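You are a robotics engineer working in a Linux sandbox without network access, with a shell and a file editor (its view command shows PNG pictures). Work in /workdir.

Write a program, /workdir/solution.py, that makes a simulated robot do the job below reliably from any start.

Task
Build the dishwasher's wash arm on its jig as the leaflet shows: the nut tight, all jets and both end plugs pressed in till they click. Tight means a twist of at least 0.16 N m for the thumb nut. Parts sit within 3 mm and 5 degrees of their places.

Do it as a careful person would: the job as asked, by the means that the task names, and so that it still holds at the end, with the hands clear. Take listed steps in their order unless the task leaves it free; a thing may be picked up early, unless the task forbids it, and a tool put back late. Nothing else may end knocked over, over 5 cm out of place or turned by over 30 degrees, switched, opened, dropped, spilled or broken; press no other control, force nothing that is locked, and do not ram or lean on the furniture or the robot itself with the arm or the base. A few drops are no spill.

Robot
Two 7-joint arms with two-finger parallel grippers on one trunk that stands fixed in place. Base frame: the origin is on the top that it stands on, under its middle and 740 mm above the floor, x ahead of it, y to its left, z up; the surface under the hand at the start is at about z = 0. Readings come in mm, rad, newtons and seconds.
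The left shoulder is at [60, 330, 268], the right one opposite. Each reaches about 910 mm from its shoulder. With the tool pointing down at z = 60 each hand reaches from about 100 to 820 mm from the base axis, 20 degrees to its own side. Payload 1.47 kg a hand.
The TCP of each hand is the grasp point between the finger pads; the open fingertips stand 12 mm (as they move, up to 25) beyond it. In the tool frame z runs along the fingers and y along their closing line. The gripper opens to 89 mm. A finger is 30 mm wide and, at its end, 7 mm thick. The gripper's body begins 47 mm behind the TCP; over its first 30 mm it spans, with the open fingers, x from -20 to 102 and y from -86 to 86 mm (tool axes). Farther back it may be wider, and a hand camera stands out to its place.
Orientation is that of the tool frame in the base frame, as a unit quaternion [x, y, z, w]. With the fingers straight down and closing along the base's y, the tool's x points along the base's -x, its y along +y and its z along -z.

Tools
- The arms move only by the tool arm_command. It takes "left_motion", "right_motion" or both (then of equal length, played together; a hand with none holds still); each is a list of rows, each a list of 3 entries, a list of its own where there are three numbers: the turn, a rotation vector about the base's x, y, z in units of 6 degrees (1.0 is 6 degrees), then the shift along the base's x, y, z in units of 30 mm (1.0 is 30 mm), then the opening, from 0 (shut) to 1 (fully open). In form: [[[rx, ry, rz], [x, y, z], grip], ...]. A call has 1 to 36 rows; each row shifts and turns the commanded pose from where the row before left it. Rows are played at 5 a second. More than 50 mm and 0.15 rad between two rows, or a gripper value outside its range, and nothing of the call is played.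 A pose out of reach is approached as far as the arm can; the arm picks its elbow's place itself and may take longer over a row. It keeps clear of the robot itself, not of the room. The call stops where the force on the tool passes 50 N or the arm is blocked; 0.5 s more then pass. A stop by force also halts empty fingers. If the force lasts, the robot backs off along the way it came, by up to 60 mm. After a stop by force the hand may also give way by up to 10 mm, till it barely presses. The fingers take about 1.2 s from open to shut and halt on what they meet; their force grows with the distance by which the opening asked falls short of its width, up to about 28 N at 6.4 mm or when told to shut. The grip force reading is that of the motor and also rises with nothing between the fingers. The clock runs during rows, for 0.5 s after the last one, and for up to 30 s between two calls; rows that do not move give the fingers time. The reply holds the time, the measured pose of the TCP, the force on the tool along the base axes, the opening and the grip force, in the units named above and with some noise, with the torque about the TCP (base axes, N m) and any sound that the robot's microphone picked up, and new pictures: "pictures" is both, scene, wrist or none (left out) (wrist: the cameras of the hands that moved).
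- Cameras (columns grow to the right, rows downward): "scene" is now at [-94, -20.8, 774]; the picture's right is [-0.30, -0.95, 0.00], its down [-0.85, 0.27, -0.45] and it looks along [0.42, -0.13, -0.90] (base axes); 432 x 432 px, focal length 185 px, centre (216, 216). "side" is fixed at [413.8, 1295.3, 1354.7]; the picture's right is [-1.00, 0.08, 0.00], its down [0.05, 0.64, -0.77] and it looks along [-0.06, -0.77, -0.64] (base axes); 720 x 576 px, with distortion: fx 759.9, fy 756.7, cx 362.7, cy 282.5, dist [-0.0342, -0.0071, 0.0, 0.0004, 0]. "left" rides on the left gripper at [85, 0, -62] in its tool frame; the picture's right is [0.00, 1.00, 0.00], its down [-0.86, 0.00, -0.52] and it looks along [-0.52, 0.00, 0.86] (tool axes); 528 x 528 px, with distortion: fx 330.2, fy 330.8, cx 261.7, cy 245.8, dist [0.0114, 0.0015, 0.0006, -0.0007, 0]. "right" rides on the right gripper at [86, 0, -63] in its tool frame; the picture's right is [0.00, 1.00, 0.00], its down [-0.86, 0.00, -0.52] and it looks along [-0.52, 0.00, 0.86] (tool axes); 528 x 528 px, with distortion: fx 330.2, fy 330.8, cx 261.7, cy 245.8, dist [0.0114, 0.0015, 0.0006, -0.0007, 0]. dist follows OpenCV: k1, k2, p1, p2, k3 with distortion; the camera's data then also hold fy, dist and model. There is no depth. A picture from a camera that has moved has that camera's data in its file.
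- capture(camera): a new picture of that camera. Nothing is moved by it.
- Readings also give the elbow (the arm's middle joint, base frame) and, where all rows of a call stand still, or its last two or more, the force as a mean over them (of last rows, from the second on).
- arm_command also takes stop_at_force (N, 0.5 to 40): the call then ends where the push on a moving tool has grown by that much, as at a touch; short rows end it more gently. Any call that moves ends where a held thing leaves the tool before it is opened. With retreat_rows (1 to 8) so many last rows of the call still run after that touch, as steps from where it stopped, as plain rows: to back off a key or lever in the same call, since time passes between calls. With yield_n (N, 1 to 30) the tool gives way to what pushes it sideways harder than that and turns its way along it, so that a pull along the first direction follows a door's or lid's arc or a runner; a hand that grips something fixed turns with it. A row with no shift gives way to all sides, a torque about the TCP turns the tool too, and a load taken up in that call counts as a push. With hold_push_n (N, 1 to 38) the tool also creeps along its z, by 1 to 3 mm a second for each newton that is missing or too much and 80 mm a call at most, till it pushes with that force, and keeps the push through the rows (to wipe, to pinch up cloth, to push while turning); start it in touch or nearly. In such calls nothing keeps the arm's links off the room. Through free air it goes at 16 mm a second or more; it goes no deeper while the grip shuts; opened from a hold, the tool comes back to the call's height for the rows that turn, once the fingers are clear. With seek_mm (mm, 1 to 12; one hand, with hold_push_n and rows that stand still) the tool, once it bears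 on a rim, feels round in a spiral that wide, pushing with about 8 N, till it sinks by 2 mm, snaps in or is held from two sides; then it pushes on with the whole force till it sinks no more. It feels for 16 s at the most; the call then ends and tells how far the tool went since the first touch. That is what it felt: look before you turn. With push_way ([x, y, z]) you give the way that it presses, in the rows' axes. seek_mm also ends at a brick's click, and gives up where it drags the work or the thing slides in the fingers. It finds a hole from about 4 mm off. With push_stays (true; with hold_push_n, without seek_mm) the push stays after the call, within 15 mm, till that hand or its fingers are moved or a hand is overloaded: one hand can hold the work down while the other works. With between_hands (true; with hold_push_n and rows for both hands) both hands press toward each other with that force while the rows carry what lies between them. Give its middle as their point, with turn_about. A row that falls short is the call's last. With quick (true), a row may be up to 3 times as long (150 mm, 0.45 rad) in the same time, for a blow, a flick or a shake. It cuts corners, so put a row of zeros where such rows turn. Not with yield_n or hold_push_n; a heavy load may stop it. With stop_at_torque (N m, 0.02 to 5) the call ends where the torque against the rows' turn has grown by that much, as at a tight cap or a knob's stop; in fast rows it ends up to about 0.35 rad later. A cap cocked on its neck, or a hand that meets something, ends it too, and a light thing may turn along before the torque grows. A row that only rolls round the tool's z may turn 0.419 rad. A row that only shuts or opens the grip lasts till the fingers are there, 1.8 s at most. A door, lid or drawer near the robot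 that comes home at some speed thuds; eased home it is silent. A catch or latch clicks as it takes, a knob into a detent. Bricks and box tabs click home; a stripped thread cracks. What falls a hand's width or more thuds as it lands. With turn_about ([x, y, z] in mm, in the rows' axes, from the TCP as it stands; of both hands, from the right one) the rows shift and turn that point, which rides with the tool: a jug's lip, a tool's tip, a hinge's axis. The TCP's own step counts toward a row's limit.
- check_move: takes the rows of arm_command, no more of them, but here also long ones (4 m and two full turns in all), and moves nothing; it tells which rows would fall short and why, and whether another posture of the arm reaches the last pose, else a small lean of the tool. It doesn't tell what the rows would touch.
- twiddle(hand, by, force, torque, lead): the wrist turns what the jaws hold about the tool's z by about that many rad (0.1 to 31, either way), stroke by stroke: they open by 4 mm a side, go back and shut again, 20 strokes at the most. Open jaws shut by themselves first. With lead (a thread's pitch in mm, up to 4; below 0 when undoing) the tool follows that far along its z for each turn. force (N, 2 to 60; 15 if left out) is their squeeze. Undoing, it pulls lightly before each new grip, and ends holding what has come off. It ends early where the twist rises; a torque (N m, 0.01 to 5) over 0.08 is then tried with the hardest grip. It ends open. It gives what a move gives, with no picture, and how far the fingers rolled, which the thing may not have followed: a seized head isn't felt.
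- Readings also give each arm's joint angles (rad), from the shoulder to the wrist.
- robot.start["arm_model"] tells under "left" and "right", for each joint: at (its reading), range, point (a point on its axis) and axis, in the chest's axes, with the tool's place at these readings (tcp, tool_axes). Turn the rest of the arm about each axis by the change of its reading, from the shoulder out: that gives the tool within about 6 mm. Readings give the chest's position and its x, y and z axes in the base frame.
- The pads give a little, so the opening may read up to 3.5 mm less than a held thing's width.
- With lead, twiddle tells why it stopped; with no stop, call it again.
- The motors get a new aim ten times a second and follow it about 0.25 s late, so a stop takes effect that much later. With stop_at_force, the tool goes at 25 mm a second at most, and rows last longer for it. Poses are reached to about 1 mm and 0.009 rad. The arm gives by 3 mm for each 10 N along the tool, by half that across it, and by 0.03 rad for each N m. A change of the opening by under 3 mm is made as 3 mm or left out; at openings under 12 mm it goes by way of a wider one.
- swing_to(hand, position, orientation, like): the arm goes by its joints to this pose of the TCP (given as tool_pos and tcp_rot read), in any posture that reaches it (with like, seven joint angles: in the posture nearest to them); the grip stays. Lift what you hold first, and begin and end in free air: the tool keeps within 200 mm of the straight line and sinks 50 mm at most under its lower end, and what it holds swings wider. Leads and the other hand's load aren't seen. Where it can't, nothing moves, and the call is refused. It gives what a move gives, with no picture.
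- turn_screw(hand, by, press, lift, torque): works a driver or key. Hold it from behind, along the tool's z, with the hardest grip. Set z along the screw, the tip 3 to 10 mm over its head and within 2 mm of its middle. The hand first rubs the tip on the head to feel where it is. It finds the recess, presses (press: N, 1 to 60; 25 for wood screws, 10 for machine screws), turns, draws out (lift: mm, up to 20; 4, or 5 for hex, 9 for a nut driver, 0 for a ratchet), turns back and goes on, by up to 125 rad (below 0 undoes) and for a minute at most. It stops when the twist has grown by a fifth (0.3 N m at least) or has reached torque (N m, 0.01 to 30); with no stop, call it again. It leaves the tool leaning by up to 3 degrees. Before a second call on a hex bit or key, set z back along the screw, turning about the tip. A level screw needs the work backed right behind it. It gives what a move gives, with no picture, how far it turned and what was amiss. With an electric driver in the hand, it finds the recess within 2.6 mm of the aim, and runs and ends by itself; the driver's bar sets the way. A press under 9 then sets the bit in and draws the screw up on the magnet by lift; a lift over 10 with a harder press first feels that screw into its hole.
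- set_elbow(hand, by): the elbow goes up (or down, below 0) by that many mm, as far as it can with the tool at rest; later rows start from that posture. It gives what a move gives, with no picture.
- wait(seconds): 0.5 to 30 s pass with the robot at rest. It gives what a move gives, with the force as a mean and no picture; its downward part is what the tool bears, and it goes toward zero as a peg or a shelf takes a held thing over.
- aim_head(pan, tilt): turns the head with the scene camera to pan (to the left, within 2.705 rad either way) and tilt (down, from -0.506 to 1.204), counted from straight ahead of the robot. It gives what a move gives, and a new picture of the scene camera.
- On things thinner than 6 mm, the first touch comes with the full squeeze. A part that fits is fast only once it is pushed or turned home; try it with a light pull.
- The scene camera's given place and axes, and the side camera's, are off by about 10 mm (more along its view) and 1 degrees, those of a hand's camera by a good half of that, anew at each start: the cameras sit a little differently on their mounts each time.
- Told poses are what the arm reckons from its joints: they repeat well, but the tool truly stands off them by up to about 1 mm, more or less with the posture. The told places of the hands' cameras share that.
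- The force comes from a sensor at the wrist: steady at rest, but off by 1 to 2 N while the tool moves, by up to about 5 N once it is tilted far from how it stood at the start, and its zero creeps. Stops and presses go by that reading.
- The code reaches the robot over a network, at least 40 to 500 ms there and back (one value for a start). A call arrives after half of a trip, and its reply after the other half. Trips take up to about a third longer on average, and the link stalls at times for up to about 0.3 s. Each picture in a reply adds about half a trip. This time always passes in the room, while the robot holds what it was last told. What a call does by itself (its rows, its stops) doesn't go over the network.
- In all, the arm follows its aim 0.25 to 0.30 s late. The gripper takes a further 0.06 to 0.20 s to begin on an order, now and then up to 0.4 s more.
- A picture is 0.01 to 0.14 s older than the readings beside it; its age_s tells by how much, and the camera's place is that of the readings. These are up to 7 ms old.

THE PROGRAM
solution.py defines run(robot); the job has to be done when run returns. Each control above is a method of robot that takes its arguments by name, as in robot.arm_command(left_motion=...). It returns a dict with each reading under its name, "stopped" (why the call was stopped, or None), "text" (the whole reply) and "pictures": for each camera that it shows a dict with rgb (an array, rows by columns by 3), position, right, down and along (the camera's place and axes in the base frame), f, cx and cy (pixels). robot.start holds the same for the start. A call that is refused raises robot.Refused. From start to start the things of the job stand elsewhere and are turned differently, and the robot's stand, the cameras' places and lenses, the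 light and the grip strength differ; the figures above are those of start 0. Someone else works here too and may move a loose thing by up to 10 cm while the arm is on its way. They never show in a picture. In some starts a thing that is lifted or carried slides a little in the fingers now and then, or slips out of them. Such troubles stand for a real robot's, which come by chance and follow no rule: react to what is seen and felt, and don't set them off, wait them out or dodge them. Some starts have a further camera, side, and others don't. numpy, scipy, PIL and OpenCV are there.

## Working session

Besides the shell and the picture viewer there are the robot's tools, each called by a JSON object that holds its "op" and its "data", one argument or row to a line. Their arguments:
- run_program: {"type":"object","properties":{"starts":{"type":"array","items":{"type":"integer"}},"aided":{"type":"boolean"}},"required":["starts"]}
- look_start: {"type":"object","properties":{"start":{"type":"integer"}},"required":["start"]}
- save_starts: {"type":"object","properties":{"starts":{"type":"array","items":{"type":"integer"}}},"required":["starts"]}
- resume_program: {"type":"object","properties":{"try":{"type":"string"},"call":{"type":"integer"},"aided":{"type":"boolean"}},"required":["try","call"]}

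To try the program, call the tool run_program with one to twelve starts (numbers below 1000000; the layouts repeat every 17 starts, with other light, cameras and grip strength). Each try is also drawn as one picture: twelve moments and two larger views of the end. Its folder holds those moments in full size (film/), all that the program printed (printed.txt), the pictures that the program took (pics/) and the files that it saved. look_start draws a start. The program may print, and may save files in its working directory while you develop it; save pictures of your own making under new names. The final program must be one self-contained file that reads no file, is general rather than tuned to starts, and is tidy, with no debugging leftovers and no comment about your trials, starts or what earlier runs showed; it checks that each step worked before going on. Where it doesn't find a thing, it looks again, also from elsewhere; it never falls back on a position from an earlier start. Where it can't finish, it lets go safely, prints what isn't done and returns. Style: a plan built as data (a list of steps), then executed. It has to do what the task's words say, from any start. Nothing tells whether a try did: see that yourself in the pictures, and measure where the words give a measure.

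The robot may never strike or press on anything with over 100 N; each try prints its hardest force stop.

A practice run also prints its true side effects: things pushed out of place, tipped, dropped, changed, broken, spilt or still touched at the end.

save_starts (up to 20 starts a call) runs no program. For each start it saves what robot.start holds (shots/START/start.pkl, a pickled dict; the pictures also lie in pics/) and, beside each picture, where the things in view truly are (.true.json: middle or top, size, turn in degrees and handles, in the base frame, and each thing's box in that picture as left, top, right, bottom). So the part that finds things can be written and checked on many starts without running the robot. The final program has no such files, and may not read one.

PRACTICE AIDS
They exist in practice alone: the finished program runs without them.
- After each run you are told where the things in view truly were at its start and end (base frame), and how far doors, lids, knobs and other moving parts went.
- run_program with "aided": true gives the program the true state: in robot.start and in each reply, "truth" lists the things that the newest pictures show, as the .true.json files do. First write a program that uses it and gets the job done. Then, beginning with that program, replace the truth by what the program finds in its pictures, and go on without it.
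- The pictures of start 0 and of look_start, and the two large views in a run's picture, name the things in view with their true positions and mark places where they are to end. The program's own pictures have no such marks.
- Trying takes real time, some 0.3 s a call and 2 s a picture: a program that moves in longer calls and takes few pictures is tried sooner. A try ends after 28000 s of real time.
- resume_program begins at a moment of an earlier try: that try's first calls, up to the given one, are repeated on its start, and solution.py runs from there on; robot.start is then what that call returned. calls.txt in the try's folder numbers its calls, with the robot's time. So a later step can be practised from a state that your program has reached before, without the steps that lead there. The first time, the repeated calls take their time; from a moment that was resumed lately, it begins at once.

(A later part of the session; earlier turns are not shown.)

{"op": "run_program", "data": {
  "starts": [46,47,48,49,50,51,52,54],
  "aided": true
}}

```text
start 46: the program ran to its end; ended at 1420 s after 793 calls; force stops 0; side effects: none; picture: runs/029_start46/film.png
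truly, at the start (base frame, mm): wash arm middle [246.0, -266.0, 12.0], turned 101.0 degrees; bearing ring middle [73.0, -106.0, 5.0], turned 88.0 degrees; bearing ring middle [436.0, 1.0, 5.0], turned 66.0 degrees; blue jet middle [299.0, -518.0, 19.0], turned -90.0 degrees; blue jet middle [343.0, -562.0, 19.0], turned -90.0 degrees; blue jet middle [387.0, -518.0, 19.0], turned -90.0 degrees; blue jet middle [387.0, -562.0, 19.0], turned -90.0 degrees; blue jet middle [431.0, -518.0, 19.0], turned -90.0 degrees; blue jet middle [299.0, -562.0, 19.0], turned -90.0 degrees; orange jet middle [343.0, -518.0, 19.0], turned -90.0 degrees; orange jet middle [431.0, -562.0, 19.0], turned -90.0 degrees; end plug middle [363.0, -42.0, 10.0], turned -123.0 degrees; end plug middle [460.0, 86.0, 10.0], turned -86.0 degrees; thumb nut middle [451.0, -122.0, 9.0], turned -125.0 degrees; wash arm leaflet middle [604.0, -248.0, 133.0], turned -86.0 degrees; pan support middle [395.0, 250.0, 31.0], turned -70.0 degrees
truly, at the end (base frame, mm): wash arm middle [380.0, -249.0, 51.0], turned 90.0 degrees; bearing ring middle [380.0, -250.0, 68.0], turned 90.0 degrees; bearing ring middle [380.0, -250.0, 35.0], turned 66.0 degrees; blue jet middle [380.0, -207.0, 66.0], turned 23.0 degrees; blue jet middle [380.0, -326.0, 66.0], turned -107.0 degrees; blue jet middle [380.0, -137.0, 66.0], turned 93.0 degrees; blue jet middle [380.0, -291.0, 66.0], turned 164.0 degrees; blue jet middle [380.0, -172.0, 66.0], turned -91.0 degrees; blue jet middle [380.0, -361.0, 66.0], turned -90.0 degrees; orange jet middle [380.0, -97.0, 66.0], turned -90.0 degrees; orange jet middle [380.0, -401.0, 66.0], turned -89.0 degrees; end plug middle [380.0, -55.0, 51.0], turned 179.0 degrees;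 end plug middle [379.0, -444.0, 51.0], turned 0.0 degrees; thumb nut middle [380.0, -250.0, 82.0], turned -43.0 degrees; spill ring middle [395.0, 409.0, 9.0], turned -90.0 degrees; pan support middle [395.0, 250.0, 31.0], turned -70.0 degrees
blue jet at 112 mm: the blue jet slipped out
blue jet at 112 mm: the blue jet has moved
blue jet at 112 mm: the blue jet slipped out
blue jet at 112 mm: the blue jet slipped out
blue jet at -42 mm: the blue jet slipped out
blue jet at -42 mm: the blue jet slipped out
blue jet at -42 mm: the blue jet slipped out
The wash arm is built.

start 47: the program ran to its end; ended at 985 s after 576 calls; force stops 0; side effects: none; picture: runs/029_start47/film.png
truly, at the start (base frame, mm): wash arm middle [230.0, -235.0, 12.0], turned -95.0 degrees; bearing ring middle [115.0, -83.0, 5.0], turned -78.0 degrees; bearing ring middle [484.0, 146.0, 5.0], turned 172.0 degrees; blue jet middle [249.0, -468.0, 19.0], turned -90.0 degrees; blue jet middle [293.0, -512.0, 19.0], turned -90.0 degrees; blue jet middle [337.0, -468.0, 19.0], turned -90.0 degrees; blue jet middle [337.0, -512.0, 19.0], turned -90.0 degrees; blue jet middle [381.0, -468.0, 19.0], turned -90.0 degrees; blue jet middle [249.0, -512.0, 19.0], turned -90.0 degrees; orange jet middle [293.0, -468.0, 19.0], turned -90.0 degrees; orange jet middle [381.0, -512.0, 19.0], turned -90.0 degrees; end plug middle [499.0, -30.0, 10.0], turned -104.0 degrees; end plug middle [444.0, 32.0, 10.0], turned -98.0 degrees; thumb nut middle [292.0, 54.0, 9.0], turned 67.0 degrees; wash arm leaflet middle [567.0, -296.0, 133.0], turned -92.0 degrees; pan support middle [345.0, 300.0, 31.0], turned -70.0 degrees
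truly, at the end (base frame, mm): wash arm middle [330.0, -199.0, 51.0], turned -90.0 degrees; bearing ring middle [330.0, -200.0, 35.0], turned -49.0 degrees; bearing ring middle [330.0, -200.0, 68.0], turned -159.0 degrees; blue jet middle [330.0, -157.0, 66.0], turned -1.0 degrees; blue jet middle [330.0, -276.0, 66.0], turned -90.0 degrees; blue jet middle [330.0, -87.0, 66.0], turned 91.0 degrees; blue jet middle [330.0, -241.0, 66.0], turned -30.0 degrees; blue jet middle [330.0, -122.0, 66.0], turned -90.0 degrees; blue jet middle [330.0, -311.0, 66.0], turned -91.0 degrees; orange jet middle [330.0, -47.0, 66.0], turned -90.0 degrees; orange jet middle [330.0, -351.0, 66.0], turned -90.0 degrees; end plug middle [330.0, -5.0, 51.0], turned 180.0 degrees; end plug middle [330.0, -395.0, 51.0], turned 0.0 degrees; thumb nut middle [330.0, -200.0, 82.0], turned 73.0 degrees; wash arm leaflet middle [567.0, -296.0, 133.0], turned -92.0 degrees; pan support middle [345.0, 300.0, 31.0], turned -70.0 degrees
lower ring: the fingers missed the bearing ring
upper ring: the bearing ring slipped out
upper ring: the bearing ring slipped out
thumb nut: the thumb nut slipped out
blue jet at 112 mm: the blue jet slipped out
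The wash arm is built.

start 48: the program ran to its end; ended at 1469 s after 903 calls; force stops 0; side effects: none; picture: runs/029_start48/film.png
truly, at the start (base frame, mm): wash arm middle [229.0, -254.0, 12.0], turned -91.0 degrees; bearing ring middle [366.0, -13.0, 5.0], turned -20.0 degrees; bearing ring middle [338.0, -65.0, 5.0], turned 87.0 degrees; blue jet middle [299.0, -518.0, 19.0], turned -90.0 degrees; blue jet middle [343.0, -562.0, 19.0], turned -90.0 degrees; blue jet middle [387.0, -518.0, 19.0], turned -90.0 degrees; blue jet middle [387.0, -562.0, 19.0], turned -90.0 degrees; blue jet middle [431.0, -518.0, 19.0], turned -90.0 degrees; blue jet middle [299.0, -562.0, 19.0], turned -90.0 degrees; orange jet middle [343.0, -518.0, 19.0], turned -90.0 degrees; orange jet middle [431.0, -562.0, 19.0], turned -90.0 degrees; end plug middle [447.0, 14.0, 10.0], turned -120.0 degrees; end plug middle [451.0, 114.0, 10.0], turned -32.0 degrees; thumb nut middle [459.0, -69.0, 9.0], turned 44.0 degrees; wash arm leaflet middle [625.0, -209.0, 133.0], turned -91.0 degrees; pan support middle [395.0, 250.0, 31.0], turned -70.0 degrees
truly, at the end (base frame, mm): wash arm middle [380.0, -250.0, 51.0], turned -90.0 degrees; bearing ring middle [380.0, -250.0, 35.0], turned -20.0 degrees; bearing ring middle [380.0, -250.0, 68.0], turned 88.0 degrees; blue jet middle [380.0, -208.0, 66.0], turned -1.0 degrees; blue jet middle [380.0, -327.0, 66.0], turned -91.0 degrees; blue jet middle [381.0, -138.0, 66.0], turned -180.0 degrees; blue jet middle [380.0, -292.0, 66.0], turned -30.0 degrees; blue jet middle [380.0, -173.0, 66.0], turned -90.0 degrees; blue jet middle [380.0, -362.0, 66.0], turned -90.0 degrees; orange jet middle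 [381.0, -98.0, 66.0], turned -93.0 degrees; orange jet middle [393.0, -425.0, 13.0], turned -98.0 degrees; end plug middle [447.0, 14.0, 10.0], turned -120.0 degrees; end plug middle [451.0, 114.0, 10.0], turned -32.0 degrees; thumb nut middle [380.0, -250.0, 82.0], turned 97.0 degrees; spill ring middle [395.0, 409.0, 9.0], turned -90.0 degrees; pan support middle [395.0, 250.0, 31.0], turned -70.0 degrees
blue jet at 42 mm: the blue jet slipped out
blue jet at -112 mm: the blue jet slipped out
orange jet at 152 mm: the orange jet slipped out
orange jet at 152 mm: the orange jet slipped out
orange jet at -152 mm: the orange jet is out of reach
orange jet at -152 mm: the orange jet is out of reach
orange jet at -152 mm: the orange jet is out of reach
orange jet at -152 mm: the orange jet is out of reach
orange jet at -152 mm: the orange jet is out of reach
orange jet at -152 mm: the orange jet is out of reach
orange jet at -152 mm: the orange jet is out of reach
orange jet at -152 mm: the orange jet is out of reach
orange jet at -152 mm: the orange jet is out of reach
orange jet at -152 mm: the orange jet is out of reach
orange jet at -152 mm: the orange jet is out of reach
orange jet at -152 mm: the orange jet is out of reach
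orange jet at -152 mm: the orange jet is out of reach
orange jet at -152 mm: the orange jet is out of reach
orange jet at -152 mm: the orange jet is out of reach
Not done: orange jet at -152 mm, end plug at 190 mm, end plug at -190 mm

start 49: the program ran to its end; ended at 1269 s after 741 calls; force stops 0; side effects: none; picture: runs/029_start49/film.png
truly, at the start (base frame, mm): wash arm middle [293.0, -286.0, 12.0], turned -91.0 degrees; bearing ring middle [278.0, 25.0, 5.0], turned 158.0 degrees; bearing ring middle [183.0, -164.0, 5.0], turned 33.0 degrees; blue jet middle [299.0, -518.0, 19.0], turned -90.0 degrees; blue jet middle [343.0, -562.0, 19.0], turned -90.0 degrees; blue jet middle [387.0, -518.0, 19.0], turned -90.0 degrees; blue jet middle [387.0, -562.0, 19.0], turned -90.0 degrees; blue jet middle [431.0, -518.0, 19.0], turned -90.0 degrees; blue jet middle [299.0, -562.0, 19.0], turned -90.0 degrees; orange jet middle [343.0, -518.0, 19.0], turned -90.0 degrees; orange jet middle [431.0, -562.0, 19.0], turned -90.0 degrees; end plug middle [381.0, -75.0, 10.0], turned -94.0 degrees; end plug middle [481.0, 66.0, 10.0], turned -64.0 degrees; thumb nut middle [284.0, 118.0, 9.0], turned -151.0 degrees; wash arm leaflet middle [604.0, -187.0, 133.0], turned -91.0 degrees; pan support middle [395.0, 250.0, 31.0], turned -70.0 degrees
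truly, at the end (base frame, mm): wash arm middle [380.0, -249.0, 51.0], turned -90.0 degrees; bearing ring middle [380.0, -249.0, 68.0], turned -162.0 degrees; blue jet middle [380.0, -326.0, 66.0], turned -89.0 degrees; blue jet middle [380.0, -291.0, 66.0], turned 60.0 degrees; blue jet middle [381.0, -361.0, 66.0], turned -75.0 degrees; orange jet middle [381.0, -401.0, 66.0], turned -90.0 degrees; end plug middle [379.0, -55.0, 51.0], turned -180.0 degrees; end plug middle [381.0, -444.0, 51.0], turned 0.0 degrees; thumb nut middle [380.0, -250.0, 82.0], turned -113.0 degrees; spill ring middle [395.0, 409.0, 9.0], turned -90.0 degrees; pan support middle [395.0, 250.0, 31.0], turned -70.0 degrees; large burner cap middle [228.0, 430.0, 8.0], turned -90.0 degrees; small burner head middle [228.0, 340.0, 13.0], turned 75.0 degrees; wash arm leaflet middle [604.0, -187.0, 133.0], turned -91.0 degrees
lower ring: the fingers missed the bearing ring
upper ring: the bearing ring slipped out
upper ring: the bearing ring slipped out
thumb nut: the thumb nut slipped out
blue jet at 112 mm: the blue jet slipped out
blue jet at -42 mm: the blue jet slipped out
The wash arm is built.

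start 50: the program ran to its end; ended at 1304 s after 907 calls; force stops 0; side effects: none; picture: runs/029_start50/film.png
truly, at the start (base frame, mm): wash arm middle [197.0, -238.0, 12.0], turned -86.0 degrees; bearing ring middle [186.0, 4.0, 5.0], turned 135.0 degrees; bearing ring middle [470.0, 119.0, 5.0], turned -171.0 degrees; blue jet middle [249.0, -468.0, 19.0], turned -90.0 degrees; blue jet middle [293.0, -512.0, 19.0], turned -90.0 degrees; blue jet middle [337.0, -468.0, 19.0], turned -90.0 degrees; blue jet middle [337.0, -512.0, 19.0], turned -90.0 degrees; blue jet middle [381.0, -468.0, 19.0], turned -90.0 degrees; blue jet middle [249.0, -512.0, 19.0], turned -90.0 degrees; orange jet middle [293.0, -468.0, 19.0], turned -90.0 degrees; orange jet middle [381.0, -512.0, 19.0], turned -90.0 degrees; end plug middle [423.0, 63.0, 10.0], turned -116.0 degrees; end plug middle [399.0, 126.0, 10.0], turned -40.0 degrees; thumb nut middle [238.0, 109.0, 9.0], turned 130.0 degrees; wash arm leaflet middle [533.0, -208.0, 133.0], turned -84.0 degrees
truly, at the end (base frame, mm): wash arm middle [330.0, -199.0, 51.0], turned -90.0 degrees; bearing ring middle [330.0, -200.0, 68.0], turned -158.0 degrees; blue jet middle [330.0, -276.0, 66.0], turned -90.0 degrees; blue jet middle [330.0, -241.0, 66.0], turned 130.0 degrees; blue jet middle [330.0, -311.0, 66.0], turned -91.0 degrees; orange jet middle [330.0, -351.0, 66.0], turned -90.0 degrees; end plug middle [330.0, -5.0, 51.0], turned 180.0 degrees; end plug middle [330.0, -395.0, 51.0], turned 1.0 degrees; thumb nut middle [330.0, -200.0, 82.0], turned 6.0 degrees; pan support middle [345.0, 300.0, 31.0], turned -70.0 degrees; spill ring middle [345.0, 459.0, 9.0], turned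 -90.0 degrees; wash arm leaflet middle [533.0, -208.0, 133.0], turned -84.0 degrees; small burner head middle [178.0, 390.0, 13.0], turned 75.0 degrees; large burner cap middle [178.0, 480.0, 8.0], turned -90.0 degrees
thumb nut: the thumb nut slipped out
blue jet at -42 mm: the blue jet slipped out
end plug at -190 mm: the end plug slipped out
end plug at -190 mm: the end plug slipped out
The wash arm is built.

start 51: the program ran to its end; ended at 888 s after 582 calls; force stops 0; side effects: none; picture: runs/029_start51/film.png
truly, at the start (base frame, mm): wash arm middle [241.0, -221.0, 12.0], turned -88.0 degrees; bearing ring middle [242.0, 63.0, 5.0], turned 36.0 degrees; bearing ring middle [147.0, 42.0, 5.0], turned -150.0 degrees; blue jet middle [249.0, -468.0, 19.0], turned -90.0 degrees; blue jet middle [293.0, -512.0, 19.0], turned -90.0 degrees; blue jet middle [337.0, -468.0, 19.0], turned -90.0 degrees; blue jet middle [337.0, -512.0, 19.0], turned -90.0 degrees; blue jet middle [381.0, -468.0, 19.0], turned -90.0 degrees; blue jet middle [249.0, -512.0, 19.0], turned -90.0 degrees; orange jet middle [293.0, -468.0, 19.0], turned -90.0 degrees; orange jet middle [381.0, -512.0, 19.0], turned -90.0 degrees; end plug middle [447.0, 33.0, 10.0], turned -94.0 degrees; end plug middle [495.0, 150.0, 10.0], turned -85.0 degrees; thumb nut middle [434.0, -157.0, 9.0], turned -172.0 degrees; wash arm leaflet middle [582.0, -138.0, 133.0], turned -90.0 degrees
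truly, at the end (base frame, mm): wash arm middle [330.0, -199.0, 51.0], turned -90.0 degrees; bearing ring middle [330.0, -200.0, 35.0], turned 35.0 degrees; bearing ring middle [330.0, -200.0, 68.0], turned -134.0 degrees; blue jet middle [330.0, -157.0, 66.0], turned -164.0 degrees; blue jet middle [331.0, -276.0, 66.0], turned -108.0 degrees; blue jet middle [329.0, -87.0, 66.0], turned -178.0 degrees; blue jet middle [330.0, -241.0, 66.0], turned -30.0 degrees; blue jet middle [330.0, -122.0, 66.0], turned -90.0 degrees; blue jet middle [331.0, -311.0, 66.0], turned -89.0 degrees; orange jet middle [329.0, -47.0, 66.0], turned -103.0 degrees; orange jet middle [331.0, -351.0, 66.0], turned -90.0 degrees; end plug middle [329.0, -5.0, 51.0], turned -180.0 degrees; end plug middle [331.0, -395.0, 51.0], turned 0.0 degrees; thumb nut middle [330.0, -200.0, 82.0], turned -165.0 degrees; pan support middle [345.0, 300.0, 31.0], turned -70.0 degrees; spill ring middle [345.0, 459.0, 9.0], turned -90.0 degrees
thumb nut: the thumb nut slipped out
blue jet at 112 mm: the blue jet slipped out
blue jet at 42 mm: the blue jet slipped out
blue jet at 42 mm: the blue jet slipped out
The wash arm is built.

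start 52: the program ran to its end; ended at 1021 s after 672 calls; force stops 0; side effects: none; picture: runs/029_start52/film.png
truly, at the start (base frame, mm): wash arm middle [214.0, -205.0, 12.0], turned -74.0 degrees; bearing ring middle [288.0, 26.0, 5.0], turned -147.0 degrees; bearing ring middle [105.0, 27.0, 5.0], turned -138.0 degrees; blue jet middle [299.0, -468.0, 19.0], turned -90.0 degrees; blue jet middle [343.0, -512.0, 19.0], turned -90.0 degrees; blue jet middle [387.0, -468.0, 19.0], turned -90.0 degrees; blue jet middle [387.0, -512.0, 19.0], turned -90.0 degrees; blue jet middle [431.0, -468.0, 19.0], turned -90.0 degrees; blue jet middle [299.0, -512.0, 19.0], turned -90.0 degrees; orange jet middle [343.0, -468.0, 19.0], turned -90.0 degrees; orange jet middle [431.0, -512.0, 19.0], turned -90.0 degrees; end plug middle [439.0, 21.0, 10.0], turned -114.0 degrees; end plug middle [470.0, 100.0, 10.0], turned -95.0 degrees; thumb nut middle [463.0, -62.0, 9.0], turned 79.0 degrees; wash arm leaflet middle [614.0, -91.0, 133.0], turned -87.0 degrees
truly, at the end (base frame, mm): wash arm middle [380.0, -200.0, 51.0], turned -90.0 degrees; bearing ring middle [380.0, -200.0, 35.0], turned -61.0 degrees; bearing ring middle [380.0, -200.0, 68.0], turned 132.0 degrees; blue jet middle [380.0, -158.0, 66.0], turned 180.0 degrees; blue jet middle [380.0, -277.0, 66.0], turned 97.0 degrees; blue jet middle [380.0, -88.0, 66.0], turned 180.0 degrees; blue jet middle [380.0, -242.0, 66.0], turned -30.0 degrees; blue jet middle [380.0, -123.0, 66.0], turned -135.0 degrees; blue jet middle [380.0, -312.0, 66.0], turned -90.0 degrees; orange jet middle [380.0, -48.0, 66.0], turned -90.0 degrees; orange jet middle [380.0, -352.0, 66.0], turned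 -91.0 degrees; end plug middle [380.0, -5.0, 51.0], turned -180.0 degrees; end plug middle [380.0, -394.0, 51.0], turned 0.0 degrees; thumb nut middle [380.0, -200.0, 82.0], turned 147.0 degrees; pan support middle [395.0, 300.0, 31.0], turned -70.0 degrees; spill ring middle [395.0, 459.0, 9.0], turned -90.0 degrees
lower ring: the bearing ring slipped out
blue jet at 77 mm: the blue jet slipped out
blue jet at 77 mm: the blue jet is not where it was
blue jet at 77 mm: the right hand did not reach its goal
blue jet at -77 mm: the blue jet slipped out
orange jet at 152 mm: the orange jet slipped out
The wash arm is built.

start 54: the program ran to its end; ended at 1120 s after 576 calls; force stops 0; side effects: none; picture: runs/029_start54/film.png
truly, at the start (base frame, mm): wash arm middle [185.0, -208.0, 12.0], turned -92.0 degrees; bearing ring middle [384.0, -34.0, 5.0], turned -64.0 degrees; bearing ring middle [195.0, 75.0, 5.0], turned -50.0 degrees; blue jet middle [249.0, -468.0, 19.0], turned -90.0 degrees; blue jet middle [293.0, -512.0, 19.0], turned -90.0 degrees; blue jet middle [337.0, -468.0, 19.0], turned -90.0 degrees; blue jet middle [337.0, -512.0, 19.0], turned -90.0 degrees; blue jet middle [381.0, -468.0, 19.0], turned -90.0 degrees; blue jet middle [249.0, -512.0, 19.0], turned -90.0 degrees; orange jet middle [293.0, -468.0, 19.0], turned -90.0 degrees; orange jet middle [381.0, -512.0, 19.0], turned -90.0 degrees; end plug middle [273.0, -52.0, 10.0], turned -88.0 degrees; end plug middle [346.0, 171.0, 10.0], turned -48.0 degrees; thumb nut middle [481.0, 129.0, 9.0], turned -20.0 degrees; wash arm leaflet middle [545.0, -186.0, 133.0], turned -87.0 degrees
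truly, at the end (base frame, mm): wash arm middle [330.0, -199.0, 51.0], turned -90.0 degrees; bearing ring middle [330.0, -200.0, 68.0], turned -55.0 degrees; blue jet middle [330.0, -276.0, 66.0], turned -53.0 degrees; blue jet middle [330.0, -241.0, 66.0], turned -30.0 degrees; blue jet middle [330.0, -311.0, 66.0], turned -90.0 degrees; orange jet middle [330.0, -351.0, 66.0], turned -90.0 degrees; end plug middle [329.0, -5.0, 51.0], turned -180.0 degrees; end plug middle [331.0, -394.0, 51.0], turned 0.0 degrees; thumb nut middle [330.0, -200.0, 82.0], turned -12.0 degrees; pan support middle [345.0, 300.0, 31.0], turned -70.0 degrees; spill ring middle [345.0, 459.0, 9.0], turned -90.0 degrees; small burner head middle [178.0, 390.0, 13.0], turned 75.0 degrees; large burner cap middle [178.0, 480.0, 8.0], turned -90.0 degrees; wash arm leaflet middle [545.0, -186.0, 133.0], turned -87.0 degrees
lower ring: the bearing ring slipped out
upper ring: the bearing ring slipped out
blue jet at -77 mm: the blue jet slipped out
blue jet at -77 mm: the blue jet has moved
orange jet at -152 mm: the orange jet slipped out
The wash arm is built.
```

```bash
cd /workdir && cat mk.sh && wc -l dev/p*.py && ls runs | tail -20
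```

```text
#!/bin/sh
# ./mk.sh [extra dev files]  -> solution.py ; ./mk.sh final -> without the development wrapper
cd /workdir
if [ "$1" = final ]; then cat dev/p1.py dev/p2.py dev/p3.py dev/p4.py > solution.py
else cat dev/p1.py dev/p2.py dev/p3.py dev/p4.py dev/dbg.py "$@" > solution.py; fi
python3 -c "import runpy; runpy.run_path('solution.py')" && wc -l solution.py
  338 dev/p1.py
  236 dev/p2.py
  529 dev/p3.py
  916 dev/p4.py
   10 dev/pecks.py
 2029 total
027_start64
027_start66
027_start67
027_start68
027_start69
027_start70
028_start44
028_start46
028_start53
028_start55
028_start60
028_start61
029_start46
029_start47
029_start48
029_start49
029_start50
029_start51
029_start52
029_start54
```

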